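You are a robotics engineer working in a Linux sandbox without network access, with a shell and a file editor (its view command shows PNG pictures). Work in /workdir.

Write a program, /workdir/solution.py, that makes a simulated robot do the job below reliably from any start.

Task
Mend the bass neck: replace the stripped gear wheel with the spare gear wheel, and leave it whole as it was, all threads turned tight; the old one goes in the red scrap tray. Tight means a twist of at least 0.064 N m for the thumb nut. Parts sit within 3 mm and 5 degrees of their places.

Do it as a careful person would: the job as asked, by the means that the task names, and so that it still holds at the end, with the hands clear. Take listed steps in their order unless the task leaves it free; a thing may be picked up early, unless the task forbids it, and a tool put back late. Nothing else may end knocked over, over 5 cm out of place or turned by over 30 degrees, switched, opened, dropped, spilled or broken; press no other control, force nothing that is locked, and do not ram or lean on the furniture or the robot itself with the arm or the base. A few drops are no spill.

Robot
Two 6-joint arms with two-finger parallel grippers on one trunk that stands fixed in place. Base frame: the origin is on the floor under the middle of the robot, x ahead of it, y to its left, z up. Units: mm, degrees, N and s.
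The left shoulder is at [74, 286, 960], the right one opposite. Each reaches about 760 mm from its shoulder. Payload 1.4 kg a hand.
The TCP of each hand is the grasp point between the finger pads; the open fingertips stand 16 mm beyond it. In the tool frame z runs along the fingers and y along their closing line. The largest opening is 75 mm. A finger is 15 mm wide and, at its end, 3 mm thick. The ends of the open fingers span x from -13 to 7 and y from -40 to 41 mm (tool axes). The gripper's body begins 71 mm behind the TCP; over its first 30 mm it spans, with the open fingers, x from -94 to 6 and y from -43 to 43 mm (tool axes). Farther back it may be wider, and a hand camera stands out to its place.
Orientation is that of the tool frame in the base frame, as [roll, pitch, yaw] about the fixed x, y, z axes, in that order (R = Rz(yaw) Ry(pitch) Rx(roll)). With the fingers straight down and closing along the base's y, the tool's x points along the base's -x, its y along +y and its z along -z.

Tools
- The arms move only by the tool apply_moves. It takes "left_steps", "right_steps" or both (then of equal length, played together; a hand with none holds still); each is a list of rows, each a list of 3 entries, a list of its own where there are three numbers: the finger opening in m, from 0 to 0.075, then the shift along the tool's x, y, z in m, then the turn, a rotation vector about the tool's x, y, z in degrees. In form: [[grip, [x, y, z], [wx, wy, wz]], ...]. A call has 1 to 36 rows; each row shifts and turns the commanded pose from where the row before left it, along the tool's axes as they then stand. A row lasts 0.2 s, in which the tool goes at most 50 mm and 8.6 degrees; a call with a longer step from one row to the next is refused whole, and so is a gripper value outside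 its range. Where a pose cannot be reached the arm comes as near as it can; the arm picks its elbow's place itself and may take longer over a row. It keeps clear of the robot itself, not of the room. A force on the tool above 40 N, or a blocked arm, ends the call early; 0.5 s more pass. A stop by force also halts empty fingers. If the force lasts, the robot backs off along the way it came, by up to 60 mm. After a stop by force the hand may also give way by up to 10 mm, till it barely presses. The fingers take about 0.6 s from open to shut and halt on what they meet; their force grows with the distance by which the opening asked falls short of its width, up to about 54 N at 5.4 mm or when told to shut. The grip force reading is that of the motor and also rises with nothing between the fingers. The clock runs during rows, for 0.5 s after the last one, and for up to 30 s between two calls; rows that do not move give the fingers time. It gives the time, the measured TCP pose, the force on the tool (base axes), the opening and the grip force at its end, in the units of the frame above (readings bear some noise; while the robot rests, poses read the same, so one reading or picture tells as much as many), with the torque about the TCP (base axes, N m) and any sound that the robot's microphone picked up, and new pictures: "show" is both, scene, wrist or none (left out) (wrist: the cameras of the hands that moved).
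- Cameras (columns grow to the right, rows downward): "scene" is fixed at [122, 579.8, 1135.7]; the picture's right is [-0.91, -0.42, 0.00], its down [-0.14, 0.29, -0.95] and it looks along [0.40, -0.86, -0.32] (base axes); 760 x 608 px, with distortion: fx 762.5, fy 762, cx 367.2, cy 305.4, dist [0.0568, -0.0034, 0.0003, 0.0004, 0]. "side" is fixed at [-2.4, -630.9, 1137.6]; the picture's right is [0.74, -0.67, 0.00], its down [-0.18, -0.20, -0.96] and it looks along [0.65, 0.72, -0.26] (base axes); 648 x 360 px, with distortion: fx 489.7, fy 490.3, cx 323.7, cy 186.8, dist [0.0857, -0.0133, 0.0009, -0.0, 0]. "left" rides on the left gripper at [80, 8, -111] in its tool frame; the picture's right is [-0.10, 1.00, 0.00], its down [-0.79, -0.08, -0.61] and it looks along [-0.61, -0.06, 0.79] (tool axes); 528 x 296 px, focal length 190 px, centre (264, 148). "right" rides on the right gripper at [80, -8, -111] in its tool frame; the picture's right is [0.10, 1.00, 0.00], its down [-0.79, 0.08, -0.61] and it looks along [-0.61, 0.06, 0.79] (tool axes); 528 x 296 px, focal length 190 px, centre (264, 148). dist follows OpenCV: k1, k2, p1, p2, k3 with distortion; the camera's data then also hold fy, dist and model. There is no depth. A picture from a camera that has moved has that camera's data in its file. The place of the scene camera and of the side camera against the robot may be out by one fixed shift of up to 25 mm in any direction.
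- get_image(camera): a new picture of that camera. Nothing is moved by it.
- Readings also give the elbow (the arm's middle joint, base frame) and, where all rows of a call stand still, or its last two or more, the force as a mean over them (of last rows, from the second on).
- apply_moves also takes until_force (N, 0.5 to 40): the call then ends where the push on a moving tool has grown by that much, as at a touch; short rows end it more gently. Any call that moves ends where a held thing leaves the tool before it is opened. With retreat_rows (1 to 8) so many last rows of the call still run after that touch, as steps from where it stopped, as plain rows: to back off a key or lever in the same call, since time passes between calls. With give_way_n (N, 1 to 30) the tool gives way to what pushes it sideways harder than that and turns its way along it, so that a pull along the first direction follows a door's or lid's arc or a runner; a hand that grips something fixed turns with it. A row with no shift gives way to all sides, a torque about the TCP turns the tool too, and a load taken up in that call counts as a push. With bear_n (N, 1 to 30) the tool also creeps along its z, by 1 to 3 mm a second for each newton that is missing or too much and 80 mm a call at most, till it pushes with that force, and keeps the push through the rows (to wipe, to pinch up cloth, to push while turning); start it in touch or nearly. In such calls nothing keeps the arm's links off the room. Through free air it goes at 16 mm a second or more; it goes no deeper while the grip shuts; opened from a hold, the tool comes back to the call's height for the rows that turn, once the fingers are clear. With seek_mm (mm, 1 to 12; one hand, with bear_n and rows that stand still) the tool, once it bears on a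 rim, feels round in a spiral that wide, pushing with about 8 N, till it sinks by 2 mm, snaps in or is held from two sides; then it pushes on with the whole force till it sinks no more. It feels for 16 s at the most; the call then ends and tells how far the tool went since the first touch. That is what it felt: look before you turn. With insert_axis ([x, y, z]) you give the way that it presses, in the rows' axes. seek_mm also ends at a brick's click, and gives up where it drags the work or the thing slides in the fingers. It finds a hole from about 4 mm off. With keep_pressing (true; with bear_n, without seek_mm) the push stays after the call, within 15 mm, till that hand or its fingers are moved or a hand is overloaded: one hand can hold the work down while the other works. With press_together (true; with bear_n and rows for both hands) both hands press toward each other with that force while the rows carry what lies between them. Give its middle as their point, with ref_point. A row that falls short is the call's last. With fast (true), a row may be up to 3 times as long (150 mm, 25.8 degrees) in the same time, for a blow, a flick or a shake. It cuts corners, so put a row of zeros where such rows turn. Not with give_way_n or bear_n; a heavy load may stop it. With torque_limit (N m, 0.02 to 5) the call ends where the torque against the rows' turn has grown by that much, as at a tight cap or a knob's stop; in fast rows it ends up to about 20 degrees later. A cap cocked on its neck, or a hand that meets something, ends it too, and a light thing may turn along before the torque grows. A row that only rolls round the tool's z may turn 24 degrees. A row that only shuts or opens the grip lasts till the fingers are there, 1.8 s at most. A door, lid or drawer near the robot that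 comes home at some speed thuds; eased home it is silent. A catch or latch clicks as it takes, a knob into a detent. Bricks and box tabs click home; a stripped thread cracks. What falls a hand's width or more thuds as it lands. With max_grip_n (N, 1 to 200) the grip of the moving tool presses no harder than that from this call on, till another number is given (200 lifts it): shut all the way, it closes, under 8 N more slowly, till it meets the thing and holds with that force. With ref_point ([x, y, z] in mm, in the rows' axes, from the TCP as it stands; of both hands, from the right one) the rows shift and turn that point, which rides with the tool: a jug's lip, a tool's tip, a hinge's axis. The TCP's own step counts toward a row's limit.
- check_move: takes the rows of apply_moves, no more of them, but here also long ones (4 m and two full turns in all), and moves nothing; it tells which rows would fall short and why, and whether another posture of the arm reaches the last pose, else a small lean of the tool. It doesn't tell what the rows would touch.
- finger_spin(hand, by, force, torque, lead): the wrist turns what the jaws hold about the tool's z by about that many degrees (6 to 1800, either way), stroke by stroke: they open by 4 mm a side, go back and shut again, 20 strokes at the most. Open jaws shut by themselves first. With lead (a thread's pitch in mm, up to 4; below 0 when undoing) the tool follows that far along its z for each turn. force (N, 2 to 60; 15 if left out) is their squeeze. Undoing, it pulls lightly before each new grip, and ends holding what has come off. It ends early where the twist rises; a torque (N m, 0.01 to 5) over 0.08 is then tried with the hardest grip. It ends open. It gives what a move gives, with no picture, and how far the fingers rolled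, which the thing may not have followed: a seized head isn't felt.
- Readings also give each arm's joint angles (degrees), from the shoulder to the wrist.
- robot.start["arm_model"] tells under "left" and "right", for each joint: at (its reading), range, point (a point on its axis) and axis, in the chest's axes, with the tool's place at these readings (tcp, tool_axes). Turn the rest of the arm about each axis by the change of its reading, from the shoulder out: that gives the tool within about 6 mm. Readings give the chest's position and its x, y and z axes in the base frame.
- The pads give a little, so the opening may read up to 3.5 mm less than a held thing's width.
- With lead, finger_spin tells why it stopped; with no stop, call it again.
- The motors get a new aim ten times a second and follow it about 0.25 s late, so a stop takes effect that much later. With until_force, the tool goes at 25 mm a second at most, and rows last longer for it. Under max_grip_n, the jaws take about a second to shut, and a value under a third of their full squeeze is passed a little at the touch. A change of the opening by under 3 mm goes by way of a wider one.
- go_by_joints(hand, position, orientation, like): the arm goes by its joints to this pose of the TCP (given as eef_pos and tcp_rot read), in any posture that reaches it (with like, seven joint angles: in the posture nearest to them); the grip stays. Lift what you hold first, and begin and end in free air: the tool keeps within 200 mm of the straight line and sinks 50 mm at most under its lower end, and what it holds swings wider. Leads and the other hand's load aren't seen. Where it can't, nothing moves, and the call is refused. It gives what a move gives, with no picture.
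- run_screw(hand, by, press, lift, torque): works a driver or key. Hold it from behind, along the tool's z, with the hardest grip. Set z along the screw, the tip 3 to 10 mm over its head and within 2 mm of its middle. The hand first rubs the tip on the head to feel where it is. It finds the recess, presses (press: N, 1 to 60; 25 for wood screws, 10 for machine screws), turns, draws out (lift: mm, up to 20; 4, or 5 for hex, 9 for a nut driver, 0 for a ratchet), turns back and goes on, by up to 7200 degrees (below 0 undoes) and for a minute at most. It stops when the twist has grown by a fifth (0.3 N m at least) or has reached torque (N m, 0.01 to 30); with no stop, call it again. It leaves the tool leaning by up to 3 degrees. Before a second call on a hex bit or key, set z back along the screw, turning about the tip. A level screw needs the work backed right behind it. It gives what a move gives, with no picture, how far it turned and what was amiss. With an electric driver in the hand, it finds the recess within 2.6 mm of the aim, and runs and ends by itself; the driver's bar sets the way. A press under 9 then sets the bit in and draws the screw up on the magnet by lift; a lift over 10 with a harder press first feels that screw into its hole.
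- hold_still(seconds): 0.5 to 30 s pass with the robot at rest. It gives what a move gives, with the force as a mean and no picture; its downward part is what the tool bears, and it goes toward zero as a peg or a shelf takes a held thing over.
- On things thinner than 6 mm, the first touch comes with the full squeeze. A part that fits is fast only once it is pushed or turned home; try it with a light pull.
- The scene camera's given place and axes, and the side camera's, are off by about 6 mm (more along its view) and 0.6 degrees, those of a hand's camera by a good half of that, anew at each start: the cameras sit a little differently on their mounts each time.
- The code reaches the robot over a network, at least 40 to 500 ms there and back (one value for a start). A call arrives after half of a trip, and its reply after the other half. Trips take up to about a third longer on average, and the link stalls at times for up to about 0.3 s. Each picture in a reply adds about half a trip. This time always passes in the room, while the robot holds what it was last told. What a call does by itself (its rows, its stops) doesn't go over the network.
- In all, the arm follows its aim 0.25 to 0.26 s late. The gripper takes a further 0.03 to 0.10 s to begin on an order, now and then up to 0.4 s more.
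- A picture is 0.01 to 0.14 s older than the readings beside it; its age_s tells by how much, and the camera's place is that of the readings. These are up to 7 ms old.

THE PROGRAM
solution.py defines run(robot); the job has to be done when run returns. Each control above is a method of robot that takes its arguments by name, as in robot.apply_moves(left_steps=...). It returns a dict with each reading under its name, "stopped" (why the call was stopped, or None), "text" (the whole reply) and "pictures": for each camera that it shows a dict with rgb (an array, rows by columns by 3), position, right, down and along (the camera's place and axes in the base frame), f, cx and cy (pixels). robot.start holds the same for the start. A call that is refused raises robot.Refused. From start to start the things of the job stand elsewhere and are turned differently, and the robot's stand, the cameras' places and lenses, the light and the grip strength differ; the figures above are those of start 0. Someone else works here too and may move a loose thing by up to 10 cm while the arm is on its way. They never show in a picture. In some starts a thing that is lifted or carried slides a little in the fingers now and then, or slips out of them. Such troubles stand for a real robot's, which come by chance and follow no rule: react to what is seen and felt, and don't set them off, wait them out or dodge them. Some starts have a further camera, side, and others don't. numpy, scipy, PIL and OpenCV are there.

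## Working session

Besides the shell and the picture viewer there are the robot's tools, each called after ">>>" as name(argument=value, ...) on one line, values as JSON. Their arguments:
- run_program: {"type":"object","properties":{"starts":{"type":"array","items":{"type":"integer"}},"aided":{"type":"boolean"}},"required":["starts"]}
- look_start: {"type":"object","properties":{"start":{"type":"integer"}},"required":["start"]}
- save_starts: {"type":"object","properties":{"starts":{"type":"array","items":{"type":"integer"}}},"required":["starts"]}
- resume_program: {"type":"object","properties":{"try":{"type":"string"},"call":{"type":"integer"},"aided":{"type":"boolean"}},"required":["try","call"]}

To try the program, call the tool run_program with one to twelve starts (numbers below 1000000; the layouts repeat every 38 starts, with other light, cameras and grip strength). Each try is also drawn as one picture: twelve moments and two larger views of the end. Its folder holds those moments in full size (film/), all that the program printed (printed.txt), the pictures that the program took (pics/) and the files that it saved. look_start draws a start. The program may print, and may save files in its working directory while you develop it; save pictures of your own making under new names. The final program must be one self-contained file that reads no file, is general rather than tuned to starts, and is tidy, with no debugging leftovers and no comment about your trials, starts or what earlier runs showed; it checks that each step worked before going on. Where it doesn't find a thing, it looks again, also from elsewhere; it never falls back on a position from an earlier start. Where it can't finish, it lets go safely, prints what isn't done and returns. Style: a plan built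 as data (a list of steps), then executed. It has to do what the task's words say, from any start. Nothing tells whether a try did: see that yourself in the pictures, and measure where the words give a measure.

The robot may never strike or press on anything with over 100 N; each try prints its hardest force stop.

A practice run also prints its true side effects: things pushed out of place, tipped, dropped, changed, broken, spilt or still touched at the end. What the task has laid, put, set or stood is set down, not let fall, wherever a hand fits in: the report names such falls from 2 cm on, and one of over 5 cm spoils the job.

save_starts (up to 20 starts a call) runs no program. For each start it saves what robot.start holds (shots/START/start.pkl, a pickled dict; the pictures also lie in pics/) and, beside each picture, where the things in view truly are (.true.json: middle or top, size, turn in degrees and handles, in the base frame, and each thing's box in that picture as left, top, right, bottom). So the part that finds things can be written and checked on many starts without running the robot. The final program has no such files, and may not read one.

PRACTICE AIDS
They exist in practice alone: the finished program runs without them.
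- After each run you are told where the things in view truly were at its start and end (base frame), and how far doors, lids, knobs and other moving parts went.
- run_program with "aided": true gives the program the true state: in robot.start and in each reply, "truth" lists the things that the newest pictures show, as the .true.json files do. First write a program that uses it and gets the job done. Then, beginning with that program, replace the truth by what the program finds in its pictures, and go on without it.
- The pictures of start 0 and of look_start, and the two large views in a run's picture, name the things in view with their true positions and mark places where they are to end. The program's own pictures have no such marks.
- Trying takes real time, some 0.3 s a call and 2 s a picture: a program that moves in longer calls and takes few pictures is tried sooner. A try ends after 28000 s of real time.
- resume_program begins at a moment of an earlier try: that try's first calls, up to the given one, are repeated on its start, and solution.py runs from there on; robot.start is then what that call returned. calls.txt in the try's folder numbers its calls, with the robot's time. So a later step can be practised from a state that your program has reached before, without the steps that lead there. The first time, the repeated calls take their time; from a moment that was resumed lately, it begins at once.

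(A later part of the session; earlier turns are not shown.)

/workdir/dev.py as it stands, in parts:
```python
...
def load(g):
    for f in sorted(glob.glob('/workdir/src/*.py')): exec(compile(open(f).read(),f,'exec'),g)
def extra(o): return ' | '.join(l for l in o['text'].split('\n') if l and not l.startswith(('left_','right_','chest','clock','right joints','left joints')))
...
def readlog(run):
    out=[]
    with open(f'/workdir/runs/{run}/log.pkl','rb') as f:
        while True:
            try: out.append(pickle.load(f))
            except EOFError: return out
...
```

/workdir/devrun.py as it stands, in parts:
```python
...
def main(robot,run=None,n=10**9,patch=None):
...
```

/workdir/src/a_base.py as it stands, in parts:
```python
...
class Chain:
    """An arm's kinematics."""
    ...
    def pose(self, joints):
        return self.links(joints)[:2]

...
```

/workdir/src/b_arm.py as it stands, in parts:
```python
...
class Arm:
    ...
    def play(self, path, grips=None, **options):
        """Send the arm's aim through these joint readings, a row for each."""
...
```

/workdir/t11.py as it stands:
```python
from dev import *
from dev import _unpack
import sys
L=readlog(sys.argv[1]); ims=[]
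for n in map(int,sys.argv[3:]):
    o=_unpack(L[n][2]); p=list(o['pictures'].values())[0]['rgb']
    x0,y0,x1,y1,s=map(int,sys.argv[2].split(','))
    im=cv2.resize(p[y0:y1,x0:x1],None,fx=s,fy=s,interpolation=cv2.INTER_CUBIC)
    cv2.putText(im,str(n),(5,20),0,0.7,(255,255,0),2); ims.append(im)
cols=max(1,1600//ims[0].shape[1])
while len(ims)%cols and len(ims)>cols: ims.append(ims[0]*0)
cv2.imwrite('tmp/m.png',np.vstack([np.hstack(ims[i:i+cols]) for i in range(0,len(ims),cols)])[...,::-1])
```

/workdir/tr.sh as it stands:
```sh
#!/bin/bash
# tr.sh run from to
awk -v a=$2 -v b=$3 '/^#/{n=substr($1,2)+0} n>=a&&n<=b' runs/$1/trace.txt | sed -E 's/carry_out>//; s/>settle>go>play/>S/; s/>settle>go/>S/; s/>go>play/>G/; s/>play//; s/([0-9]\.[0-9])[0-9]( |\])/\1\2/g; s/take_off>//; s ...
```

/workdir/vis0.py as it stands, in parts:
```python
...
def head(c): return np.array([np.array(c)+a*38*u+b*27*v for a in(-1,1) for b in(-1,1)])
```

>>> run_program(starts=[81,83,89,97,104,107,108,78,85,95,101,109], aided=true)

```text
start 81: the program ran to its end; ended at 1036 s after 268 calls; force stops 0; side effects: none; picture: runs/023_start81/film.png
truly, at the start (base frame, mm): brass gear wheel middle [494.0, -150.0, 805.0], turned 135.0 degrees; nylon thrust washer middle [494.0, -150.0, 812.0], turned 135.0 degrees; brass gear wheel middle [532.0, -112.0, 805.0], turned 135.0 degrees; nylon thrust washer middle [532.0, -112.0, 812.0], turned 135.0 degrees; spare gear wheel middle [311.0, -3.0, 744.0], turned -9.0 degrees; nylon thrust washer middle [440.0, -96.0, 812.0], turned 135.0 degrees; brass gear wheel middle [478.0, -58.0, 805.0], turned 135.0 degrees; nylon thrust washer middle [478.0, -58.0, 812.0], turned 135.0 degrees; thumb nut middle [494.0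, -150.0, 818.0], turned 135.0 degrees; thumb nut middle [532.0, -112.0, 818.0], turned 135.0 degrees; thumb nut middle [440.0, -96.0, 818.0], turned 135.0 degrees; thumb nut middle [478.0, -58.0, 818.0], turned 135.0 degrees; stripped gear wheel middle [440.0, -96.0, 805.0], turned 135.0 degrees; red scrap tray top [682.0, 25.0, 744.0], turned -64.0 degrees; red pole magnet middle [375.0, 109.0, 752.0], turned -45.0 degrees; cream pickup cover middle [251.0, 159.0, 748.0], turned -45.0 degrees
truly, at the end (base frame, mm): brass gear wheel middle [493.0, -150.0, 805.0], turned 135.0 degrees; nylon thrust washer middle [493.0, -150.0, 812.0], turned 135.0 degrees; brass gear wheel middle [531.0, -112.0, 805.0], turned 135.0 degrees; nylon thrust washer middle [531.0, -112.0, 812.0], turned 135.0 degrees; spare gear wheel middle [439.0, -97.0, 805.0], turned -33.0 degrees; nylon thrust washer middle [440.0, -96.0, 812.0], turned 93.0 degrees; brass gear wheel middle [477.0, -58.0, 805.0], turned 135.0 degrees; nylon thrust washer middle [477.0, -58.0, 812.0], turned 135.0 degrees; thumb nut middle [493.0, -150.0, 818.0], turned 135.0 degrees; thumb nut middle [531.0, -112.0, 818.0], turned 135.0 degrees; thumb nut middle [439.0, -97.0, 818.0], turned 134.0 degrees; thumb nut middle [477.0, -58.0, 818.0], turned 135.0 degrees; stripped gear wheel middle [683.0, 31.0, 748.0], turned 123.0 degrees; red scrap tray top [682.0, 25.0, 744.0], turned -64.0 degrees; red pickup coil middle [258.0, 343.0, 748.0], turned 45.0 degrees; blue pickup coil middle [217.0, 384.0, 748.0], turned 45.0 degrees
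#262 the thumb nut bears a twist of 0.24 N m

start 83: the program ran to its end; ended at 1193 s after 311 calls; force stops 1, the hardest at 40 N; side effects: none; picture: runs/023_start83/film.png
truly, at the start (base frame, mm): brass gear wheel middle [494.0, -150.0, 805.0], turned 135.0 degrees; nylon thrust washer middle [494.0, -150.0, 812.0], turned 135.0 degrees; brass gear wheel middle [532.0, -112.0, 805.0], turned 135.0 degrees; nylon thrust washer middle [532.0, -112.0, 812.0], turned 135.0 degrees; spare gear wheel middle [316.0, -33.0, 744.0], turned 42.0 degrees; nylon thrust washer middle [440.0, -96.0, 812.0], turned 135.0 degrees; brass gear wheel middle [478.0, -58.0, 805.0], turned 135.0 degrees; nylon thrust washer middle [478.0, -58.0, 812.0], turned 135.0 degrees; thumb nut middle [494.0, -150.0, 818.0], turned 135.0 degrees; thumb nut middle [532.0, -112.0, 818.0], turned 135.0 degrees; thumb nut middle [440.0, -96.0, 818.0], turned 135.0 degrees; thumb nut middle [478.0, -58.0, 818.0], turned 135.0 degrees; stripped gear wheel middle [440.0, -96.0, 805.0], turned 135.0 degrees; red scrap tray top [714.0, 70.0, 744.0], turned -75.0 degrees; red pole magnet middle [375.0, 109.0, 752.0], turned -45.0 degrees; blue pole magnet middle [406.0, 78.0, 752.0], turned -45.0 degrees
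truly, at the end (base frame, mm): brass gear wheel middle [492.0, -152.0, 805.0], turned 135.0 degrees; nylon thrust washer middle [492.0, -152.0, 812.0], turned 135.0 degrees; brass gear wheel middle [530.0, -113.0, 805.0], turned 135.0 degrees; nylon thrust washer middle [530.0, -114.0, 812.0], turned 135.0 degrees; spare gear wheel middle [438.0, -98.0, 805.0], turned -48.0 degrees; nylon thrust washer middle [438.0, -98.0, 812.0], turned 178.0 degrees; brass gear wheel middle [476.0, -60.0, 805.0], turned 135.0 degrees; nylon thrust washer middle [476.0, -60.0, 812.0], turned 135.0 degrees; thumb nut middle [492.0, -152.0, 818.0], turned 135.0 degrees; thumb nut middle [530.0, -113.0, 818.0], turned 135.0 degrees; thumb nut middle [438.0, -98.0, 818.0], turned 158.0 degrees; thumb nut middle [476.0, -60.0, 818.0], turned 135.0 degrees; stripped gear wheel middle [726.0, 65.0, 748.0], turned -101.0 degrees; red scrap tray top [714.0, 70.0, 744.0], turned -75.0 degrees; black pickup cover middle [159.0, 251.0, 748.0], turned -45.0 degrees; red pickup coil middle [258.0, 343.0, 748.0], turned 45.0 degrees
#118 trying to take off the washer: the right arm stopped: stopped in row 6 (right hand): the force on the tool passed its limit at 40 N (the readings are from after the stop); the commanded pose is now the measured one
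#160 trying to lay the stripped gear wheel in the red tray: the red tray is out of this hand's reach
#305 the thumb nut bears a twist of 0.26 N m

start 89: the program ran to its end; ended at 991 s after 279 calls; force stops 0; side effects: none; picture: runs/023_start89/film.png
truly, at the start (base frame, mm): brass gear wheel middle [494.0, -150.0, 805.0], turned 135.0 degrees; nylon thrust washer middle [494.0, -150.0, 812.0], turned 135.0 degrees; brass gear wheel middle [532.0, -112.0, 805.0], turned 135.0 degrees; nylon thrust washer middle [532.0, -112.0, 812.0], turned 135.0 degrees; spare gear wheel middle [267.0, 66.0, 744.0], turned 109.0 degrees; nylon thrust washer middle [440.0, -96.0, 812.0], turned 135.0 degrees; brass gear wheel middle [478.0, -58.0, 805.0], turned 135.0 degrees; nylon thrust washer middle [478.0, -58.0, 812.0], turned 135.0 degrees; thumb nut middle [494.0, -150.0, 818.0], turned 135.0 degrees; thumb nut middle [532.0, -112.0, 818.0], turned 135.0 degrees; thumb nut middle [440.0, -96.0, 818.0], turned 135.0 degrees; thumb nut middle [478.0, -58.0, 818.0], turned 135.0 degrees; stripped gear wheel middle [440.0, -96.0, 805.0], turned 135.0 degrees; red scrap tray top [694.0, 7.0, 744.0], turned -69.0 degrees; cream pickup cover middle [251.0, 159.0, 748.0], turned -45.0 degrees; red pole magnet middle [375.0, 109.0, 752.0], turned -45.0 degrees
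truly, at the end (base frame, mm): brass gear wheel middle [493.0, -151.0, 805.0], turned 135.0 degrees; nylon thrust washer middle [493.0, -151.0, 812.0], turned 135.0 degrees; brass gear wheel middle [531.0, -112.0, 805.0], turned 135.0 degrees; nylon thrust washer middle [531.0, -112.0, 812.0], turned 135.0 degrees; spare gear wheel middle [439.0, -97.0, 805.0], turned 114.0 degrees; nylon thrust washer middle [439.0, -97.0, 812.0], turned 134.0 degrees; brass gear wheel middle [477.0, -59.0, 805.0], turned 135.0 degrees; nylon thrust washer middle [477.0, -59.0, 812.0], turned 135.0 degrees; thumb nut middle [493.0, -150.0, 818.0], turned 135.0 degrees; thumb nut middle [531.0, -112.0, 818.0], turned 135.0 degrees; thumb nut middle [439.0, -97.0, 818.0], turned 148.0 degrees; thumb nut middle [477.0, -59.0, 818.0], turned 135.0 degrees; stripped gear wheel middle [706.0, 4.0, 748.0], turned -143.0 degrees; red scrap tray top [694.0, 7.0, 744.0], turned -69.0 degrees; red pickup coil middle [258.0, 343.0, 748.0], turned 45.0 degrees; blue pickup coil middle [217.0, 384.0, 748.0], turned 45.0 degrees
#272 the thumb nut bears a twist of 0.25 N m

start 97: the program ran to its end; ended at 1184 s after 298 calls; force stops 2, the hardest at 40 N; side effects: none; picture: runs/023_start97/film.png
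truly, at the start (base frame, mm): brass gear wheel middle [458.0, -114.0, 805.0], turned 135.0 degrees; nylon thrust washer middle [458.0, -114.0, 812.0], turned 135.0 degrees; brass gear wheel middle [496.0, -76.0, 805.0], turned 135.0 degrees; nylon thrust washer middle [496.0, -76.0, 812.0], turned 135.0 degrees; spare gear wheel middle [502.0, 56.0, 744.0], turned -102.0 degrees; nylon thrust washer middle [404.0, -61.0, 812.0], turned 135.0 degrees; brass gear wheel middle [443.0, -23.0, 805.0], turned 135.0 degrees; nylon thrust washer middle [443.0, -23.0, 812.0], turned 135.0 degrees; thumb nut middle [458.0, -114.0, 818.0], turned 135.0 degrees; thumb nut middle [496.0, -76.0, 818.0], turned 135.0 degrees; thumb nut middle [404.0, -61.0, 818.0], turned 135.0 degrees; thumb nut middle [443.0, -23.0, 818.0], turned 135.0 degrees; stripped gear wheel middle [404.0, -61.0, 805.0], turned 135.0 degrees; red scrap tray top [666.0, 45.0, 744.0], turned -9.0 degrees; red pole magnet middle [339.0, 144.0, 752.0], turned -45.0 degrees; blue pole magnet middle [371.0, 113.0, 752.0], turned -45.0 degrees
truly, at the end (base frame, mm): brass gear wheel middle [457.0, -115.0, 805.0], turned 135.0 degrees; nylon thrust washer middle [457.0, -115.0, 812.0], turned 135.0 degrees; brass gear wheel middle [495.0, -77.0, 805.0], turned 135.0 degrees; nylon thrust washer middle [495.0, -77.0, 812.0], turned 135.0 degrees; spare gear wheel middle [403.0, -62.0, 805.0], turned 167.0 degrees; nylon thrust washer middle [404.0, -61.0, 812.0], turned 126.0 degrees; brass gear wheel middle [442.0, -24.0, 805.0], turned 135.0 degrees; nylon thrust washer middle [442.0, -24.0, 812.0], turned 135.0 degrees; thumb nut middle [458.0, -115.0, 818.0], turned 135.0 degrees; thumb nut middle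 [496.0, -77.0, 818.0], turned 135.0 degrees; thumb nut middle [404.0, -62.0, 818.0], turned 163.0 degrees; thumb nut middle [442.0, -23.0, 818.0], turned 135.0 degrees; stripped gear wheel middle [300.0, -1.0, 744.0], turned -103.0 degrees; red scrap tray top [666.0, 45.0, 744.0], turned -9.0 degrees; cream pickup cover middle [216.0, 194.0, 748.0], turned -45.0 degrees; red pickup coil middle [223.0, 378.0, 748.0], turned 45.0 degrees
#146 trying to lay the stripped gear wheel in the red tray: the red tray is out of this hand's reach
#158 trying to put on the spare gear wheel: the left arm stopped: stopped in row 10 (left hand): the force on the tool passed its limit at 40 N (the readings are from after the stop); the commanded pose is now the measured one
#214 trying to start the thumb nut: the right arm stopped: stopped in row 19 (right hand): the force on the tool passed its limit at 40 N (the readings are from after the stop); the commanded pose is now the measured one
#292 the thumb nut bears a twist of 0.27 N m

start 104: the program ran to its end; ended at 1105 s after 295 calls; force stops 0; side effects: none; picture: runs/023_start104/film.png
truly, at the start (base frame, mm): brass gear wheel middle [494.0, -150.0, 805.0], turned 135.0 degrees; nylon thrust washer middle [494.0, -150.0, 812.0], turned 135.0 degrees; brass gear wheel middle [532.0, -112.0, 805.0], turned 135.0 degrees; nylon thrust washer middle [532.0, -112.0, 812.0], turned 135.0 degrees; spare gear wheel middle [294.0, -46.0, 744.0], turned 95.0 degrees; nylon thrust washer middle [440.0, -96.0, 812.0], turned 135.0 degrees; brass gear wheel middle [478.0, -58.0, 805.0], turned 135.0 degrees; nylon thrust washer middle [478.0, -58.0, 812.0], turned 135.0 degrees; thumb nut middle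 [494.0, -150.0, 818.0], turned 135.0 degrees; thumb nut middle [532.0, -112.0, 818.0], turned 135.0 degrees; thumb nut middle [440.0, -96.0, 818.0], turned 135.0 degrees; thumb nut middle [478.0, -58.0, 818.0], turned 135.0 degrees; stripped gear wheel middle [440.0, -96.0, 805.0], turned 135.0 degrees; red scrap tray top [632.0, 6.0, 744.0], turned -37.0 degrees; red pole magnet middle [375.0, 109.0, 752.0], turned -45.0 degrees; cream pickup cover middle [251.0, 159.0, 748.0], turned -45.0 degrees
truly, at the end (base frame, mm): brass gear wheel middle [493.0, -151.0, 805.0], turned 135.0 degrees; nylon thrust washer middle [493.0, -151.0, 812.0], turned 135.0 degrees; brass gear wheel middle [531.0, -113.0, 805.0], turned 135.0 degrees; nylon thrust washer middle [531.0, -113.0, 812.0], turned 135.0 degrees; spare gear wheel middle [439.0, -97.0, 805.0], turned -59.0 degrees; nylon thrust washer middle [439.0, -97.0, 812.0], turned 136.0 degrees; brass gear wheel middle [477.0, -59.0, 805.0], turned 135.0 degrees; nylon thrust washer middle [477.0, -59.0, 812.0], turned 135.0 degrees; thumb nut middle [492.0, -151.0, 818.0], turned 135.0 degrees; thumb nut middle [531.0, -112.0, 818.0], turned 135.0 degrees; thumb nut middle [439.0, -97.0, 818.0], turned 155.0 degrees; thumb nut middle [477.0, -59.0, 818.0], turned 135.0 degrees; stripped gear wheel middle [636.0, 1.0, 748.0], turned -107.0 degrees; red scrap tray top [632.0, 6.0, 744.0], turned -37.0 degrees; red pickup coil middle [258.0, 343.0, 748.0], turned 45.0 degrees; black pickup cover middle [159.0, 251.0, 748.0], turned -45.0 degrees
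#141 trying to lay the stripped gear wheel in the red tray: the left arm stopped: out of reach
#147 trying to lay the stripped gear wheel in the red tray: the left arm stopped: out of reach
#153 trying to lay the stripped gear wheel in the red tray: the left arm stopped: out of reach
#288 the thumb nut bears a twist of 0.34 N m

start 107: the program ran to its end; ended at 1015 s after 275 calls; force stops 0; side effects: none; picture: runs/023_start107/film.png
truly, at the start (base frame, mm): brass gear wheel middle [494.0, -150.0, 805.0], turned 135.0 degrees; nylon thrust washer middle [494.0, -150.0, 812.0], turned 135.0 degrees; brass gear wheel middle [532.0, -112.0, 805.0], turned 135.0 degrees; nylon thrust washer middle [532.0, -112.0, 812.0], turned 135.0 degrees; spare gear wheel middle [332.0, -65.0, 744.0], turned -160.0 degrees; nylon thrust washer middle [440.0, -96.0, 812.0], turned 135.0 degrees; brass gear wheel middle [478.0, -58.0, 805.0], turned 135.0 degrees; nylon thrust washer middle [478.0, -58.0, 812.0], turned 135.0 degrees; thumb nut middle [494.0, -150.0, 818.0], turned 135.0 degrees; thumb nut middle [532.0, -112.0, 818.0], turned 135.0 degrees; thumb nut middle [440.0, -96.0, 818.0], turned 135.0 degrees; thumb nut middle [478.0, -58.0, 818.0], turned 135.0 degrees; stripped gear wheel middle [440.0, -96.0, 805.0], turned 135.0 degrees; red scrap tray top [614.0, 107.0, 744.0], turned -69.0 degrees; cream pickup cover middle [251.0, 159.0, 748.0], turned -45.0 degrees; red pole magnet middle [375.0, 109.0, 752.0], turned -45.0 degrees
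truly, at the end (base frame, mm): brass gear wheel middle [493.0, -151.0, 805.0], turned 135.0 degrees; nylon thrust washer middle [493.0, -151.0, 812.0], turned 135.0 degrees; brass gear wheel middle [531.0, -113.0, 805.0], turned 135.0 degrees; nylon thrust washer middle [530.0, -113.0, 812.0], turned 135.0 degrees; spare gear wheel middle [439.0, -97.0, 805.0], turned 97.0 degrees; nylon thrust washer middle [439.0, -97.0, 812.0], turned 130.0 degrees; brass gear wheel middle [477.0, -59.0, 805.0], turned 135.0 degrees; nylon thrust washer middle [477.0, -59.0, 812.0], turned 135.0 degrees; thumb nut middle [493.0, -151.0, 818.0], turned 135.0 degrees; thumb nut middle [531.0, -112.0, 818.0], turned 135.0 degrees; thumb nut middle [439.0, -97.0, 818.0], turned 152.0 degrees; thumb nut middle [477.0, -59.0, 818.0], turned 135.0 degrees; stripped gear wheel middle [625.0, 105.0, 748.0], turned -104.0 degrees; red scrap tray top [614.0, 107.0, 744.0], turned -69.0 degrees; red pickup coil middle [258.0, 343.0, 748.0], turned 45.0 degrees; black pickup cover middle [159.0, 251.0, 748.0], turned -45.0 degrees
#269 the thumb nut bears a twist of 0.22 N m

start 108: the program ran to its end; ended at 1271 s after 303 calls; force stops 0; side effects: none; picture: runs/023_start108/film.png
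truly, at the start (base frame, mm): brass gear wheel middle [494.0, -150.0, 805.0], turned 135.0 degrees; nylon thrust washer middle [494.0, -150.0, 812.0], turned 135.0 degrees; brass gear wheel middle [532.0, -112.0, 805.0], turned 135.0 degrees; nylon thrust washer middle [532.0, -112.0, 812.0], turned 135.0 degrees; spare gear wheel middle [539.0, 93.0, 744.0], turned -135.0 degrees; nylon thrust washer middle [440.0, -96.0, 812.0], turned 135.0 degrees; brass gear wheel middle [478.0, -58.0, 805.0], turned 135.0 degrees; nylon thrust washer middle [478.0, -58.0, 812.0], turned 135.0 degrees; thumb nut middle [494.0, -150.0, 818.0], turned 135.0 degrees; thumb nut middle [532.0, -112.0, 818.0], turned 135.0 degrees; thumb nut middle [440.0, -96.0, 818.0], turned 135.0 degrees; thumb nut middle [478.0, -58.0, 818.0], turned 135.0 degrees; stripped gear wheel middle [440.0, -96.0, 805.0], turned 135.0 degrees; red scrap tray top [627.0, 44.0, 744.0], turned -20.0 degrees; cream pickup cover middle [251.0, 159.0, 748.0], turned -45.0 degrees; red pole magnet middle [375.0, 109.0, 752.0], turned -45.0 degrees
truly, at the end (base frame, mm): brass gear wheel middle [493.0, -151.0, 805.0], turned 135.0 degrees; nylon thrust washer middle [493.0, -151.0, 812.0], turned 135.0 degrees; brass gear wheel middle [531.0, -113.0, 805.0], turned 134.0 degrees; nylon thrust washer middle [531.0, -113.0, 812.0], turned 134.0 degrees; spare gear wheel middle [439.0, -97.0, 805.0], turned 45.0 degrees; nylon thrust washer middle [439.0, -97.0, 812.0], turned 123.0 degrees; brass gear wheel middle [478.0, -59.0, 805.0], turned 135.0 degrees; nylon thrust washer middle [478.0, -59.0, 812.0], turned 134.0 degrees; thumb nut middle [493.0, -151.0, 818.0], turned 135.0 degrees; thumb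 nut middle [531.0, -113.0, 818.0], turned 135.0 degrees; thumb nut middle [439.0, -97.0, 818.0], turned 153.0 degrees; thumb nut middle [477.0, -59.0, 818.0], turned 135.0 degrees; stripped gear wheel middle [635.0, 43.0, 748.0], turned -127.0 degrees; red scrap tray top [627.0, 44.0, 744.0], turned -20.0 degrees; red pickup coil middle [258.0, 343.0, 748.0], turned 45.0 degrees; blue pickup coil middle [217.0, 384.0, 748.0], turned 45.0 degrees
#164 trying to put on the spare gear wheel: the spare gear wheel could not be picked up
#297 the thumb nut bears a twist of 0.33 N m

start 78: the program ran to its end; ended at 917 s after 237 calls; force stops 1, the hardest at 40 N; side effects: none; picture: runs/023_start78/film.png
truly, at the start (base frame, mm): brass gear wheel middle [458.0, -115.0, 805.0], turned 135.0 degrees; nylon thrust washer middle [458.0, -115.0, 812.0], turned 135.0 degrees; brass gear wheel middle [496.0, -76.0, 805.0], turned 135.0 degrees; nylon thrust washer middle [496.0, -76.0, 812.0], turned 135.0 degrees; spare gear wheel middle [293.0, 79.0, 744.0], turned 23.0 degrees; nylon thrust washer middle [404.0, -61.0, 812.0], turned 135.0 degrees; brass gear wheel middle [443.0, -23.0, 805.0], turned 135.0 degrees; nylon thrust washer middle [443.0, -23.0, 812.0], turned 135.0 degrees; thumb nut middle [458.0, -115.0, 818.0], turned 135.0 degrees; thumb nut middle [496.0, -76.0, 818.0], turned 135.0 degrees; thumb nut middle [404.0, -61.0, 818.0], turned 135.0 degrees; thumb nut middle [443.0, -23.0, 818.0], turned 135.0 degrees; stripped gear wheel middle [404.0, -61.0, 805.0], turned 135.0 degrees; red scrap tray top [636.0, 93.0, 744.0], turned -24.0 degrees; red pole magnet middle [339.0, 144.0, 752.0], turned -45.0 degrees; blue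 pole magnet middle [371.0, 113.0, 752.0], turned -45.0 degrees
truly, at the end (base frame, mm): brass gear wheel middle [458.0, -115.0, 805.0], turned 135.0 degrees; nylon thrust washer middle [458.0, -115.0, 812.0], turned 135.0 degrees; brass gear wheel middle [496.0, -77.0, 805.0], turned 135.0 degrees; nylon thrust washer middle [496.0, -77.0, 812.0], turned 135.0 degrees; spare gear wheel middle [293.0, 79.0, 744.0], turned 23.0 degrees; nylon thrust washer middle [349.0, 31.0, 742.0], turned 155.0 degrees; brass gear wheel middle [442.0, -23.0, 805.0], turned 135.0 degrees; nylon thrust washer middle [442.0, -23.0, 812.0], turned 135.0 degrees; thumb nut middle [458.0, -115.0, 818.0], turned 135.0 degrees; thumb nut middle [496.0, -77.0, 818.0], turned 135.0 degrees; thumb nut middle [301.0, -34.0, 744.0], turned 55.0 degrees; thumb nut middle [442.0, -23.0, 818.0], turned 135.0 degrees; stripped gear wheel middle [217.0, 44.0, 744.0], turned -141.0 degrees; red scrap tray top [636.0, 93.0, 744.0], turned -24.0 degrees; red pickup coil middle [223.0, 378.0, 748.0], turned 45.0 degrees; black pickup cover middle [124.0, 286.0, 748.0], turned -45.0 degrees
#156 trying to lay the stripped gear wheel in the red tray: the stripped gear wheel could not be picked up
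#179 trying to lay the stripped gear wheel in the red tray: the stripped gear wheel could not be picked up
#196 trying to lay the stripped gear wheel in the red tray: the stripped gear wheel could not be picked up
#212 trying to lay the stripped gear wheel in the red tray: the left arm stopped: stopped in row 19 (left hand): the force on the tool passed its limit at 40 N (the readings are from after the stop); the commanded pose is now the measured one
#235 trying to lay the stripped gear wheel in the red tray: the stripped gear wheel could not be picked up
#235 NOT DONE: lay the stripped gear wheel in the red tray; put on the spare gear wheel; put on the washer; start the thumb nut; tighten the thumb nut; inspect the tuner

start 85: the program ran to its end; ended at 1036 s after 272 calls; force stops 0; side effects: none; picture: runs/023_start85/film.png
truly, at the start (base frame, mm): brass gear wheel middle [458.0, -115.0, 805.0], turned 135.0 degrees; nylon thrust washer middle [458.0, -115.0, 812.0], turned 135.0 degrees; brass gear wheel middle [496.0, -76.0, 805.0], turned 135.0 degrees; nylon thrust washer middle [496.0, -76.0, 812.0], turned 135.0 degrees; spare gear wheel middle [314.0, 33.0, 744.0], turned -135.0 degrees; nylon thrust washer middle [404.0, -61.0, 812.0], turned 135.0 degrees; brass gear wheel middle [443.0, -23.0, 805.0], turned 135.0 degrees; nylon thrust washer middle [443.0, -23.0, 812.0], turned 135.0 degrees; thumb nut middle [458.0, -115.0, 818.0], turned 135.0 degrees; thumb nut middle [496.0, -76.0, 818.0], turned 135.0 degrees; thumb nut middle [404.0, -61.0, 818.0], turned 135.0 degrees; thumb nut middle [443.0, -23.0, 818.0], turned 135.0 degrees; stripped gear wheel middle [404.0, -61.0, 805.0], turned 135.0 degrees;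 red scrap tray top [612.0, 58.0, 744.0], turned -79.0 degrees; red pole magnet middle [339.0, 144.0, 752.0], turned -45.0 degrees; blue pole magnet middle [371.0, 113.0, 752.0], turned -45.0 degrees
truly, at the end (base frame, mm): brass gear wheel middle [458.0, -115.0, 805.0], turned 135.0 degrees; nylon thrust washer middle [458.0, -115.0, 812.0], turned 135.0 degrees; brass gear wheel middle [495.0, -77.0, 805.0], turned 135.0 degrees; nylon thrust washer middle [495.0, -77.0, 812.0], turned 135.0 degrees; spare gear wheel middle [404.0, -62.0, 805.0], turned 135.0 degrees; nylon thrust washer middle [404.0, -62.0, 812.0], turned 127.0 degrees; brass gear wheel middle [441.0, -24.0, 805.0], turned 135.0 degrees; nylon thrust washer middle [441.0, -24.0, 812.0], turned 135.0 degrees; thumb nut middle [457.0, -115.0, 818.0], turned 135.0 degrees; thumb nut middle [495.0, -77.0, 818.0], turned 135.0 degrees; thumb nut middle [404.0, -62.0, 818.0], turned 150.0 degrees; thumb nut middle [442.0, -24.0, 818.0], turned 135.0 degrees; stripped gear wheel middle [621.0, 55.0, 748.0], turned -128.0 degrees; red scrap tray top [612.0, 58.0, 744.0], turned -79.0 degrees; red pickup coil middle [223.0, 378.0, 748.0], turned 45.0 degrees; cream pickup cover middle [216.0, 194.0, 748.0], turned -45.0 degrees
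#266 the thumb nut bears a twist of 0.31 N m

start 95: the program ran to its end; ended at 872 s after 208 calls; force stops 0; side effects: none; picture: runs/023_start95/film.png
truly, at the start (base frame, mm): brass gear wheel middle [458.0, -115.0, 805.0], turned 135.0 degrees; nylon thrust washer middle [458.0, -115.0, 812.0], turned 135.0 degrees; brass gear wheel middle [496.0, -76.0, 805.0], turned 135.0 degrees; nylon thrust washer middle [496.0, -76.0, 812.0], turned 135.0 degrees; spare gear wheel middle [631.0, -46.0, 744.0], turned -49.0 degrees; nylon thrust washer middle [404.0, -61.0, 812.0], turned 135.0 degrees; brass gear wheel middle [443.0, -23.0, 805.0], turned 135.0 degrees; nylon thrust washer middle [443.0, -23.0, 812.0], turned 135.0 degrees; thumb nut middle [458.0, -115.0, 818.0], turned 135.0 degrees; thumb nut middle [496.0, -76.0, 818.0], turned 135.0 degrees; thumb nut middle [404.0, -61.0, 818.0], turned 135.0 degrees; thumb nut middle [443.0, -23.0, 818.0], turned 135.0 degrees; stripped gear wheel middle [404.0, -61.0, 805.0], turned 135.0 degrees; red scrap tray top [670.0, 79.0, 744.0], turned -42.0 degrees; red pole magnet middle [339.0, 144.0, 752.0], turned -45.0 degrees; blue pole magnet middle [371.0, 113.0, 752.0], turned -45.0 degrees
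truly, at the end (base frame, mm): brass gear wheel middle [458.0, -115.0, 805.0], turned 135.0 degrees; nylon thrust washer middle [458.0, -115.0, 812.0], turned 135.0 degrees; brass gear wheel middle [496.0, -77.0, 805.0], turned 135.0 degrees; nylon thrust washer middle [496.0, -77.0, 812.0], turned 135.0 degrees; spare gear wheel middle [631.0, -46.0, 744.0], turned -49.0 degrees; nylon thrust washer middle [298.0, -30.0, 742.0], turned 131.0 degrees; brass gear wheel middle [442.0, -23.0, 805.0], turned 135.0 degrees; nylon thrust washer middle [442.0, -23.0, 812.0], turned 135.0 degrees; thumb nut middle [458.0, -115.0, 818.0], turned 135.0 degrees; thumb nut middle [496.0, -77.0, 818.0], turned 135.0 degrees; thumb nut middle [330.0, 17.0, 744.0], turned 53.0 degrees; thumb nut middle [442.0, -23.0, 818.0], turned 135.0 degrees; stripped gear wheel middle [206.0, 65.0, 744.0], turned -132.0 degrees; red scrap tray top [670.0, 79.0, 744.0], turned -42.0 degrees; red pickup coil middle [223.0, 378.0, 748.0], turned 45.0 degrees; cream pickup cover middle [216.0, 194.0, 748.0], turned -45.0 degrees
#155 trying to lay the stripped gear wheel in the red tray: the stripped gear wheel could not be picked up
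#170 trying to lay the stripped gear wheel in the red tray: the stripped gear wheel could not be picked up
#185 trying to lay the stripped gear wheel in the red tray: the stripped gear wheel could not be picked up
#189 trying to lay the stripped gear wheel in the red tray: the right arm stopped: out of reach
#207 trying to lay the stripped gear wheel in the red tray: the stripped gear wheel could not be picked up
#207 NOT DONE: lay the stripped gear wheel in the red tray; put on the spare gear wheel; put on the washer; start the thumb nut; tighten the thumb nut; inspect the tuner

start 101: the program ran to its end; ended at 640 s after 185 calls; force stops 0; side effects: none; picture: runs/023_start101/film.png
truly, at the start (base frame, mm): brass gear wheel middle [458.0, -114.0, 805.0], turned 135.0 degrees; nylon thrust washer middle [458.0, -114.0, 812.0], turned 135.0 degrees; brass gear wheel middle [496.0, -76.0, 805.0], turned 135.0 degrees; nylon thrust washer middle [496.0, -76.0, 812.0], turned 135.0 degrees; spare gear wheel middle [222.0, 32.0, 744.0], turned -109.0 degrees; nylon thrust washer middle [404.0, -61.0, 812.0], turned 135.0 degrees; brass gear wheel middle [443.0, -23.0, 805.0], turned 135.0 degrees; nylon thrust washer middle [443.0, -23.0, 812.0], turned 135.0 degrees; thumb nut middle [458.0, -114.0, 818.0], turned 135.0 degrees; thumb nut middle [496.0, -76.0, 818.0], turned 135.0 degrees; thumb nut middle [404.0, -61.0, 818.0], turned 135.0 degrees; thumb nut middle [443.0, -23.0, 818.0], turned 135.0 degrees; stripped gear wheel middle [404.0, -61.0, 805.0], turned 135.0 degrees; red scrap tray top [540.0, 88.0, 744.0], turned -50.0 degrees; red pole magnet middle [339.0, 144.0, 752.0], turned -45.0 degrees; blue pole magnet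 middle [371.0, 113.0, 752.0], turned -45.0 degrees
truly, at the end (base frame, mm): brass gear wheel middle [458.0, -115.0, 805.0], turned 135.0 degrees; nylon thrust washer middle [458.0, -115.0, 812.0], turned 135.0 degrees; brass gear wheel middle [496.0, -77.0, 805.0], turned 135.0 degrees; nylon thrust washer middle [496.0, -77.0, 812.0], turned 135.0 degrees; spare gear wheel middle [222.0, 32.0, 744.0], turned -109.0 degrees; nylon thrust washer middle [293.0, -36.0, 742.0], turned 136.0 degrees; brass gear wheel middle [442.0, -23.0, 805.0], turned 135.0 degrees; nylon thrust washer middle [442.0, -23.0, 812.0], turned 135.0 degrees; thumb nut middle [458.0, -115.0, 818.0], turned 135.0 degrees; thumb nut middle [496.0, -77.0, 818.0], turned 135.0 degrees; thumb nut middle [327.0, 11.0, 744.0], turned 57.0 degrees; thumb nut middle [442.0, -23.0, 818.0], turned 135.0 degrees; stripped gear wheel middle [543.0, 88.0, 748.0], turned -92.0 degrees; red scrap tray top [540.0, 88.0, 744.0], turned -50.0 degrees; cream pickup cover middle [216.0, 194.0, 748.0], turned -45.0 degrees; black pickup cover middle [124.0, 286.0, 748.0], turned -45.0 degrees
#161 trying to put on the spare gear wheel: the right arm stopped: out of reach
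#165 trying to put on the spare gear wheel: the right arm stopped: out of reach
#169 trying to put on the spare gear wheel: the right arm stopped: out of reach
#179 trying to put on the spare gear wheel: the right arm stopped: out of reach
#182 trying to put on the spare gear wheel: the right arm stopped: out of reach
#182 NOT DONE: put on the spare gear wheel; put on the washer; start the thumb nut; tighten the thumb nut; inspect the tuner
#183 trying to take the hands away: the right arm stopped: out of reach

start 109: the program ran to its end; ended at 1014 s after 283 calls; force stops 0; side effects: none; picture: runs/023_start109/film.png
truly, at the start (base frame, mm): brass gear wheel middle [458.0, -114.0, 805.0], turned 135.0 degrees; nylon thrust washer middle [458.0, -114.0, 812.0], turned 135.0 degrees; brass gear wheel middle [496.0, -76.0, 805.0], turned 135.0 degrees; nylon thrust washer middle [496.0, -76.0, 812.0], turned 135.0 degrees; spare gear wheel middle [429.0, -220.0, 744.0], turned -138.0 degrees; nylon thrust washer middle [404.0, -61.0, 812.0], turned 135.0 degrees; brass gear wheel middle [443.0, -23.0, 805.0], turned 135.0 degrees; nylon thrust washer middle [443.0, -23.0, 812.0], turned 135.0 degrees; thumb nut middle [458.0, -114.0, 818.0], turned 135.0 degrees; thumb nut middle [496.0, -76.0, 818.0], turned 135.0 degrees; thumb nut middle [404.0, -61.0, 818.0], turned 135.0 degrees; thumb nut middle [443.0, -23.0, 818.0], turned 135.0 degrees; stripped gear wheel middle [404.0, -61.0, 805.0], turned 135.0 degrees; red scrap tray top [610.0, 139.0, 744.0], turned -13.0 degrees; red pole magnet middle [339.0, 144.0, 752.0], turned -45.0 degrees; blue pole magnet middle [371.0, 113.0, 752.0], turned -45.0 degrees
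truly, at the end (base frame, mm): brass gear wheel middle [458.0, -115.0, 805.0], turned 135.0 degrees; nylon thrust washer middle [458.0, -115.0, 812.0], turned 135.0 degrees; brass gear wheel middle [496.0, -77.0, 805.0], turned 135.0 degrees; nylon thrust washer middle [496.0, -77.0, 812.0], turned 135.0 degrees; spare gear wheel middle [404.0, -61.0, 805.0], turned 135.0 degrees; nylon thrust washer middle [404.0, -61.0, 812.0], turned 141.0 degrees; brass gear wheel middle [442.0, -23.0, 805.0], turned 135.0 degrees; nylon thrust washer middle [442.0, -23.0, 812.0], turned 135.0 degrees; thumb nut middle [458.0, -115.0, 818.0], turned 135.0 degrees; thumb nut middle [496.0, -77.0, 818.0], turned 135.0 degrees; thumb nut middle [404.0, -61.0, 818.0], turned 165.0 degrees; thumb nut middle [442.0, -23.0, 818.0], turned 135.0 degrees; stripped gear wheel middle [612.0, 136.0, 748.0], turned -93.0 degrees; red scrap tray top [610.0, 139.0, 744.0], turned -13.0 degrees; cream pickup cover middle [216.0, 194.0, 748.0], turned -45.0 degrees; black pickup cover middle [124.0, 286.0, 748.0], turned -45.0 degrees
#277 the thumb nut bears a twist of 0.34 N m
```

```bash
cd /workdir; head -30 tmp/mon.txt | cut -c1-120; ./tr.sh 023_start97 132 162 230; python3 t18.py 023_start97
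```

```text
12:06:28
Mem:            3984         335        3521          13         352        3649
  RSS %CPU CMD
13296  0.2 /process_api --firecracker-init --addr 0.0.0.0:2024 --max-ws-buffer-size 32768 --block-lo
 5168  0.0 bash /dev/fd/3
1
12:08:28
Mem:            3984        2447        1293          13         469        1537
  RSS %CPU CMD
25
12:10:28
Mem:            3984        2410        1385          13         414        1573
  RSS %CPU CMD
25
12:12:28
Mem:            3984        2401        1467          13         341        1582
  RSS %CPU CMD
25
12:14:29
Mem:            3984        2437        1454          13         318        1546
#132 t503 r lay_aside>travel>rise>go tip [-1.6 -2.2 25.4] h-48 l1 op 24.4 F [0.5 -0.1 -1.2] Tz 0.0 
#133 t510 r lay_aside>travel>S tip [-83.5 67.5 23.2] h54 l0 op 24.4 F [1.4 -0.2 -1.6] Tz 0.0 
#134 t515 r lay_aside>lower>S tip [-83.1 70.4 -63.3] h54 l0 op 24.4 F [1.1 0.9 -0.4] Tz -0.0 
#135 t517 r lay_aside>lower>go tip [-82.0 70.7 -79.9] h55 l0 op 24.4 F [0.1 0.9 2.4] Tz -0.0 
#136 t519 r lay_aside>lower>open tip [-82.2 70.5 -81.6] h55 l0 op 41.5 F [0.9 0.5 0.6] Tz -0.0 
#137 t522 r lay_aside>lower>rise>go tip [-81.8 70.8 28.3] h55 l0 op 41.5 F [4.8 5.8 -0.6] Tz 0.0 
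== done: take off the stripped gear wheel
#139 t530 r scrap>take>pick>travel>park>go tip [-161.4 -216.7 168.0] h0 l5 op 41.5 F [0.2 0.3 0.9] Tz -0.0 
#140 t537 l scrap>take>pick>travel>S tip [-82.3 69.8 25.5] h-93 l10 op 43.0 F [-3.2 2.8 -1.5] Tz 0.0 
#141 t542 l scrap>take>pick>S tip [-84.2 67.6 -56.0] h-93 l10 op 43.0 F [0.5 -1.9 0.0] Tz 0.0 
#142 t548 l scrap>take>pick>tremble tip [-84.2 68.5 -81.9] h-93 l10 op 43.0 F [-1.2 2.0 1.9] Tz -0.0 
#143 t550 l scrap>take>pick>close tip [-83.5 67.6 -81.9] h-93 l10 op 24.4 F [-0.9 0.7 1.3] Tz -0.0 
#145 t554 l scrap>locate_tray>views_of>close_views>travel>rise>go tip [-83.9 69.4 25.7] h-93 l10 op 24.4 F [0.2 -0.7 -1.3] Tz -0.0 
#146 t560 l scrap>locate_tray>views_of>close_views>travel>S tip [242.1 159.5 56.1] h-24 l30 op 24.4 F [-13.1 4.9 -3.3] Tz -0.0 
== trying to lay the stripped gear wheel in the red tray: the red tray is out of this hand's reach
#147 t571 l recover>lay_aside>travel>S tip [-119.5 77.2 20.0] h-75 l8 op 24.4 F [0.7 -1.1 -0.6] Tz -0.0 
#148 t576 l recover>lay_aside>lower>S tip [-104.0 68.9 -63.7] h-76 l10 op 24.4 F [-1.0 0.6 1.0] Tz -0.0 
#149 t578 l recover>lay_aside>lower>go tip [-102.0 66.8 -81.6] h-75 l10 op 24.4 F [-0.7 -0.3 4.3] Tz 0.0 
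#150 t580 l recover>lay_aside>lower>open tip [-102.1 66.7 -81.5] h-75 l10 op 41.5 F [0.2 -1.8 3.0] Tz -0.0 
#151 t583 l recover>lay_aside>lower>rise>go tip [-101.9 67.6 26.5] h-76 l10 op 41.5 F [1.0 -0.5 -1.0] Tz -0.0 
#153 t590 l scrap>in_tray>locate_tray>views_of>close_views>travel>S tip [207.7 113.7 52.3] h-24 l30 op 75.0 F [-1.0 0.2 -0.5] Tz -0.0 
== done: lay the stripped gear wheel in the red tray
#154 t599 l take>pick>travel>S tip [105.6 107.6 28.5] h25 l5 op 43.0 F [-7.8 4.2 -1.8] Tz -0.0 
#155 t604 l take>pick>S tip [103.6 122.2 -59.5] h26 l1 op 43.0 F [2.8 -1.0 -0.6] Tz -0.0 
#156 t610 l take>pick>travel>rise>go tip [103.3 122.5 25.6] h25 l3 op 43.0 F [-0.1 0.7 -0.9] Tz 0.0 
#157 t613 l take>pick>travel>S tip [105.2 119.2 27.9] h16 l4 op 43.0 F [1.9 -0.2 1.1] Tz 0.0 
#158 t619 l take>pick>travel>S tip [152.0 169.2 -18.7] h-26 l8 op 43.0 F [-11.7 4.5 -4.0] Tz -0.0 stops so far: 1, the hardest at 40 N | stopped in row 10 (left hand): the force on the tool passed its limit at 40 N (the readings a
== trying to put on the spare gear wheel: the left arm stopped: stopped in row 10 (left hand): the force on the tool passed its limit at 40 N (the readings are from after the stop); the commanded pose is now the measured one
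#159 t622 l recover>rise>go tip [163.1 164.5 64.8] h-26 l16 op 43.0 F [0.2 0.4 1.0] Tz 0.0 stops so far: 1, the hardest at 40 N
#160 t629 l take>pick>travel>S tip [158.6 197.2 50.9] h-43 l10 op 43.0 F [-4.6 2.4 -2.5] Tz -0.0 stops so far: 1, the hardest at 40 N
#161 t635 l take>pick>S tip [84.8 223.7 -51.2] h-43 l7 op 43.0 F [-1.9 0.4 0.1] Tz 0.0 stops so far: 1, the hardest at 40 N
#162 t640 l take>pick>travel>rise>go tip [96.2 219.4 29.4] h-43 l4 op 43.0 F [1.7 -0.9 0.5] Tz -0.0 stops so far: 1, the hardest at 40 N
023_start97
  #109 lay_aside>travel>settle: thumb nut [356  40 845] tilt 1
  #114 : thumb nut [357  40 744] tilt 0
  #121 lay_aside>travel>settle: hrust washer [301 -50 845] tilt 0
  #126 : hrust washer [303 -53 742] tilt 0
  #133 lay_aside>travel>settle: d gear wheel [316   1 846] tilt 0
  #138 : d gear wheel [317   3 744] tilt 0
  #146 locate_tray>views_of>close_views: d gear wheel [605 110 845] tilt 14
  #147 lay_aside>travel>settle: d gear wheel [282  12 844] tilt 5
  #152 : d gear wheel [300  -1 744] tilt 0
  #155 take>pick>settle: e gear wheel [515 149 744] tilt 0
  #172 take>lay_aside>travel: e gear wheel [304  69 848] tilt 1
  #178 take>pick>travel: e gear wheel [307  70 744] tilt 0
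  #182 go: e gear wheel [304  69 783] tilt 1
  #187 slide_on>set_on_stud>tremble: e gear wheel [403 -62 818] tilt 1
  #191 over_stud>travel>settle: e gear wheel [403 -61 805] tilt 0
  #198 go: hrust washer [302 -54 783] tilt 1
  #205 slide_on>set_on_stud>tremble: hrust washer [404 -61 817] tilt 0
  #222 go: thumb nut [356  38 782] tilt 1
  #227 start_thread>set_on_stud>tremble: thumb nut [404 -61 824] tilt 0
  #290 nut_is_tight>grip_nut>reach: thumb nut [404 -62 818] tilt 0
```

```bash
cd /workdir; cat > jj.py <<'EOF'
# joint angles, text and rows of calls: jj.py RUN n...
from dev import *
import sys; G={}; load(G); globals().update({k:v for k,v in G.items() if k[0]!='_'})
import t14
L=readlog(sys.argv[1])
for n in map(int,sys.argv[2:]):
    name,kw,o=L[n]; side='left' if 'left_steps' in kw else 'right'
    print(n,name,side,len(kw.get(side+'_steps',[])),'rows q',np.array(o[side+'_joint angles'])[Chain.JOINTS],'tcp',o[side+'_eef_pos'],'F',o[side+'_contact_force'],extra(o)[:400])
m=L[0][2]['arm_model']['left']; print(np.array(m['range'])[Chain.JOINTS].tolist())
EOF
python3 jj.py 023_start97 146 154 157 158 159 160 213 214; python3 jj.py 023_start83 117 118; python3 jj.py 023_start78 211 212;  python3 jj.py 023_start104 140 141 147 153; python3 jj.py 023_start101 160 161 165 183
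```

```text
146 apply_moves left 27 rows q [19.40 66.00 22.50 55.90 88.10 -0.50] tcp [632.5, 93.2, 912.7] F [-13.1, 4.9, -3.3] 
154 apply_moves left 23 rows q [27.00 60.40 36.70 72.50 89.20 56.00] tcp [504.9, 29.6, 879.2] F [-7.8, 4.2, -1.8] 
157 apply_moves left 15 rows q [26.50 60.70 36.20 72.90 89.50 46.40] tcp [504.2, 41.1, 877.9] F [1.9, -0.2, 1.1] 
158 apply_moves left 24 rows q [22.70 69.30 29.50 67.70 89.40 0.10] tcp [550.1, 93.1, 831.5] F [-11.7, 4.5, -4.0] stops so far: 1, the hardest at 40 N | stopped in row 10 (left hand): the force on the tool passed its limit at 40 N (the readings are from after the stop); the commanded pose is now the measured one
159 apply_moves left 6 rows q [22.60 58.50 31.90 67.80 89.40 0.20] tcp [556.5, 90.8, 917.1] F [0.2, 0.4, 1.0] stops so far: 1, the hardest at 40 N
160 apply_moves left 17 rows q [21.00 61.40 29.10 73.40 89.00 -18.50] tcp [553.1, 123.1, 901.4] F [-4.6, 2.4, -2.5] stops so far: 1, the hardest at 40 N
213 apply_moves right 19 rows q [47.20 61.50 56.70 62.60 89.30 13.50] tcp [356.7, 38.8, 783.7] F [3.7, 4.2, -0.1] stops so far: 1, the hardest at 40 N
214 apply_moves right 26 rows q [47.30 63.40 58.70 58.50 89.20 13.50] tcp [356.1, 39.4, 759.0] F [0.1, 0.3, 0.9] stops so far: 2, the hardest at 40 N | stopped in row 19 (right hand): the force on the tool passed its limit at 40 N (the readings are from after the stop); the commanded pose is now the measured one
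[[-148.0, 173.0], [-88.0, 118.0], [2.0, 175.0], [-88.0, 88.0], [2.0, 178.0], [-118.0, 118.0]]
117 apply_moves right 14 rows q [28.60 50.90 61.40 68.80 88.40 -13.90] tcp [437.4, -100.6, 849.2] F [-1.4, -0.3, 0.7] 
118 apply_moves right 14 rows q [28.90 52.60 63.80 65.10 88.50 -13.90] tcp [436.8, -99.3, 826.0] F [-0.1, -0.4, 1.1] stops so far: 1, the hardest at 40 N | stopped in row 6 (right hand): the force on the tool passed its limit at 40 N (the readings are from after the stop); the commanded pose is now the measured one
[[-148.0, 173.0], [-88.0, 118.0], [2.0, 175.0], [-88.0, 88.0], [2.0, 178.0], [-118.0, 118.0]]
211 apply_moves left 19 rows q [55.60 31.70 112.40 38.40 90.50 12.30] tcp [221.5, 50.2, 783.1] F [-0.3, 0.8, 0.6] 
212 apply_moves left 26 rows q [55.70 35.20 114.00 33.70 90.60 12.20] tcp [219.4, 53.0, 758.1] F [1.5, -0.1, 0.0] stops so far: 1, the hardest at 40 N | stopped in row 19 (left hand): the force on the tool passed its limit at 40 N (the readings are from after the stop); the commanded pose is now the measured one
[[-148.0, 173.0], [-88.0, 118.0], [2.0, 175.0], [-88.0, 88.0], [2.0, 178.0], [-118.0, 118.0]]
140 apply_moves left 19 rows q [51.80 31.60 110.90 29.60 92.40 40.40] tcp [262.3, 7.8, 783.3] F [-0.5, 0.4, -0.1] 
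141 apply_moves left 26 rows q [52.10 33.20 112.20 26.10 92.40 40.60] tcp [261.6, 6.4, 769.5] F [2.1, -3.1, 0.1] left hand out of reach, approached as far as the arm can: row 11 (row 11: the arm would meet the robot's body; short by 5.0 mm and 0.0 degrees)
147 apply_moves left 27 rows q [51.80 32.90 113.00 26.10 92.30 40.40] tcp [259.8, 11.3, 768.5] F [-2.7, 4.6, 2.0] left hand out of reach, approached as far as the arm can: row 9 (row 9: the arm would meet the robot's body; short by 5.0 mm and 0.0 degrees)
153 apply_moves left 26 rows q [52.80 34.00 113.60 23.00 89.40 21.60] tcp [256.9, 11.5, 760.7] F [0.1, -0.2, 1.7] left hand out of reach, approached as far as the arm can: row 15 (row 15: the arm would meet the robot's body; short by 4.0 mm and 0.0 degrees)
[[-148.0, 173.0], [-88.0, 118.0], [2.0, 175.0], [-88.0, 88.0], [2.0, 178.0], [-118.0, 118.0]]
160 apply_moves right 19 rows q [60.30 39.10 97.90 41.00 89.60 41.80] tcp [218.1, 39.6, 785.8] F [-0.6, -0.3, -0.3] 
161 apply_moves right 26 rows q [60.70 42.20 99.10 36.00 89.50 42.20] tcp [216.8, 43.4, 760.4] F [-1.1, -1.6, 2.0] right hand out of reach, approached as far as the arm can: row 21 (row 21: the arm would meet the robot's body; short by 5.0 mm and 0.0 degrees)
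165 apply_moves right 27 rows q [63.80 43.80 96.10 38.20 89.50 15.30] tcp [212.8, 40.3, 760.9] F [2.7, 3.3, 2.0] right hand out of reach, approached as far as the arm can: row 17 (row 17: the arm would meet the robot's body; short by 4.0 mm and 0.0 degrees)
183 apply_moves right 9 rows q [67.80 39.50 95.40 44.30 89.40 -20.70] tcp [211.2, 33.9, 792.5] F [0.2, 0.4, -1.5] right hand out of reach, approached as far as the arm can: row 2 (row 2: the arm would meet the robot's body; short by 6.0 mm and 0.0 degrees)
[[-148.0, 173.0], [-88.0, 118.0], [2.0, 175.0], [-88.0, 88.0], [2.0, 178.0], [-118.0, 118.0]]
```

```bash
cd /workdir; cat > t22.py <<'EOF'
# planned path of call n (replay): t22.py RUN n
import sys; from devrun import *
def patch(G,rec,jobs):
    A=G['Arm']; play=A.play; G['print']=lambda *a:None
    def p2(s,path,*a,**k):
        if rec.n+1==int(sys.argv[2]):
            for q in [s.aim]+list(path)[:int(sys.argv[3])]:
                p,M=s.pose(q); print(np.degrees(q),p+16*M[:,2]-jobs[-1].head.work)
        return play(s,path,*a,**k)
    A.play=p2
main(None,sys.argv[1],int(sys.argv[2]),patch=patch)
EOF
python3 t22.py 023_start97 158 14; python3 t11.py 023_start97 0,0,528,296,1 146 153 154 155 157 160
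```

```text
[26.51 60.82 35.95 73.11 89.50 46.41] [105.21 119.27 27.96]
[25.95 62.53 31.51 76.24 89.48 40.44] [106.82 127.71 32.74]
[25.41 64.80 25.93 79.94 89.47 34.50] [108.43 136.15 37.52]
[24.90 65.78 24.68 80.61 89.45 28.58] [110.04 144.59 34.58]
[24.41 68.70 18.31 84.45 89.44 22.68] [111.65 153.03 36.79]
[23.93 66.12 26.00 79.73 89.43 16.80] [113.26 161.47 26.15]
[23.46 66.57 25.23 80.44 89.42 10.92] [114.87 169.90 25.79]
[23.00 66.59 25.33 80.72 89.40 5.05] [116.47 178.34 25.43]
[22.53 68.62 19.62 84.80 89.39 -0.82] [118.08 186.77 32.78]
[22.06 68.40 19.61 85.42 89.38 -6.70] [119.69 195.20 34.99]
[21.57 65.38 27.00 81.45 89.36 -12.59] [121.29 203.63 29.50]
[21.08 63.59 31.85 78.78 89.35 -18.49] [122.89 212.06 24.00]
[21.48 64.59 32.75 78.18 89.59 -17.99] [118.90 210.63 12.53]
[20.71 62.67 31.02 79.33 89.13 -18.95] [126.30 213.51 34.60]
[21.41 64.43 32.60 78.28 89.55 -18.07] [119.57 210.85 14.40]
end of log 159
```

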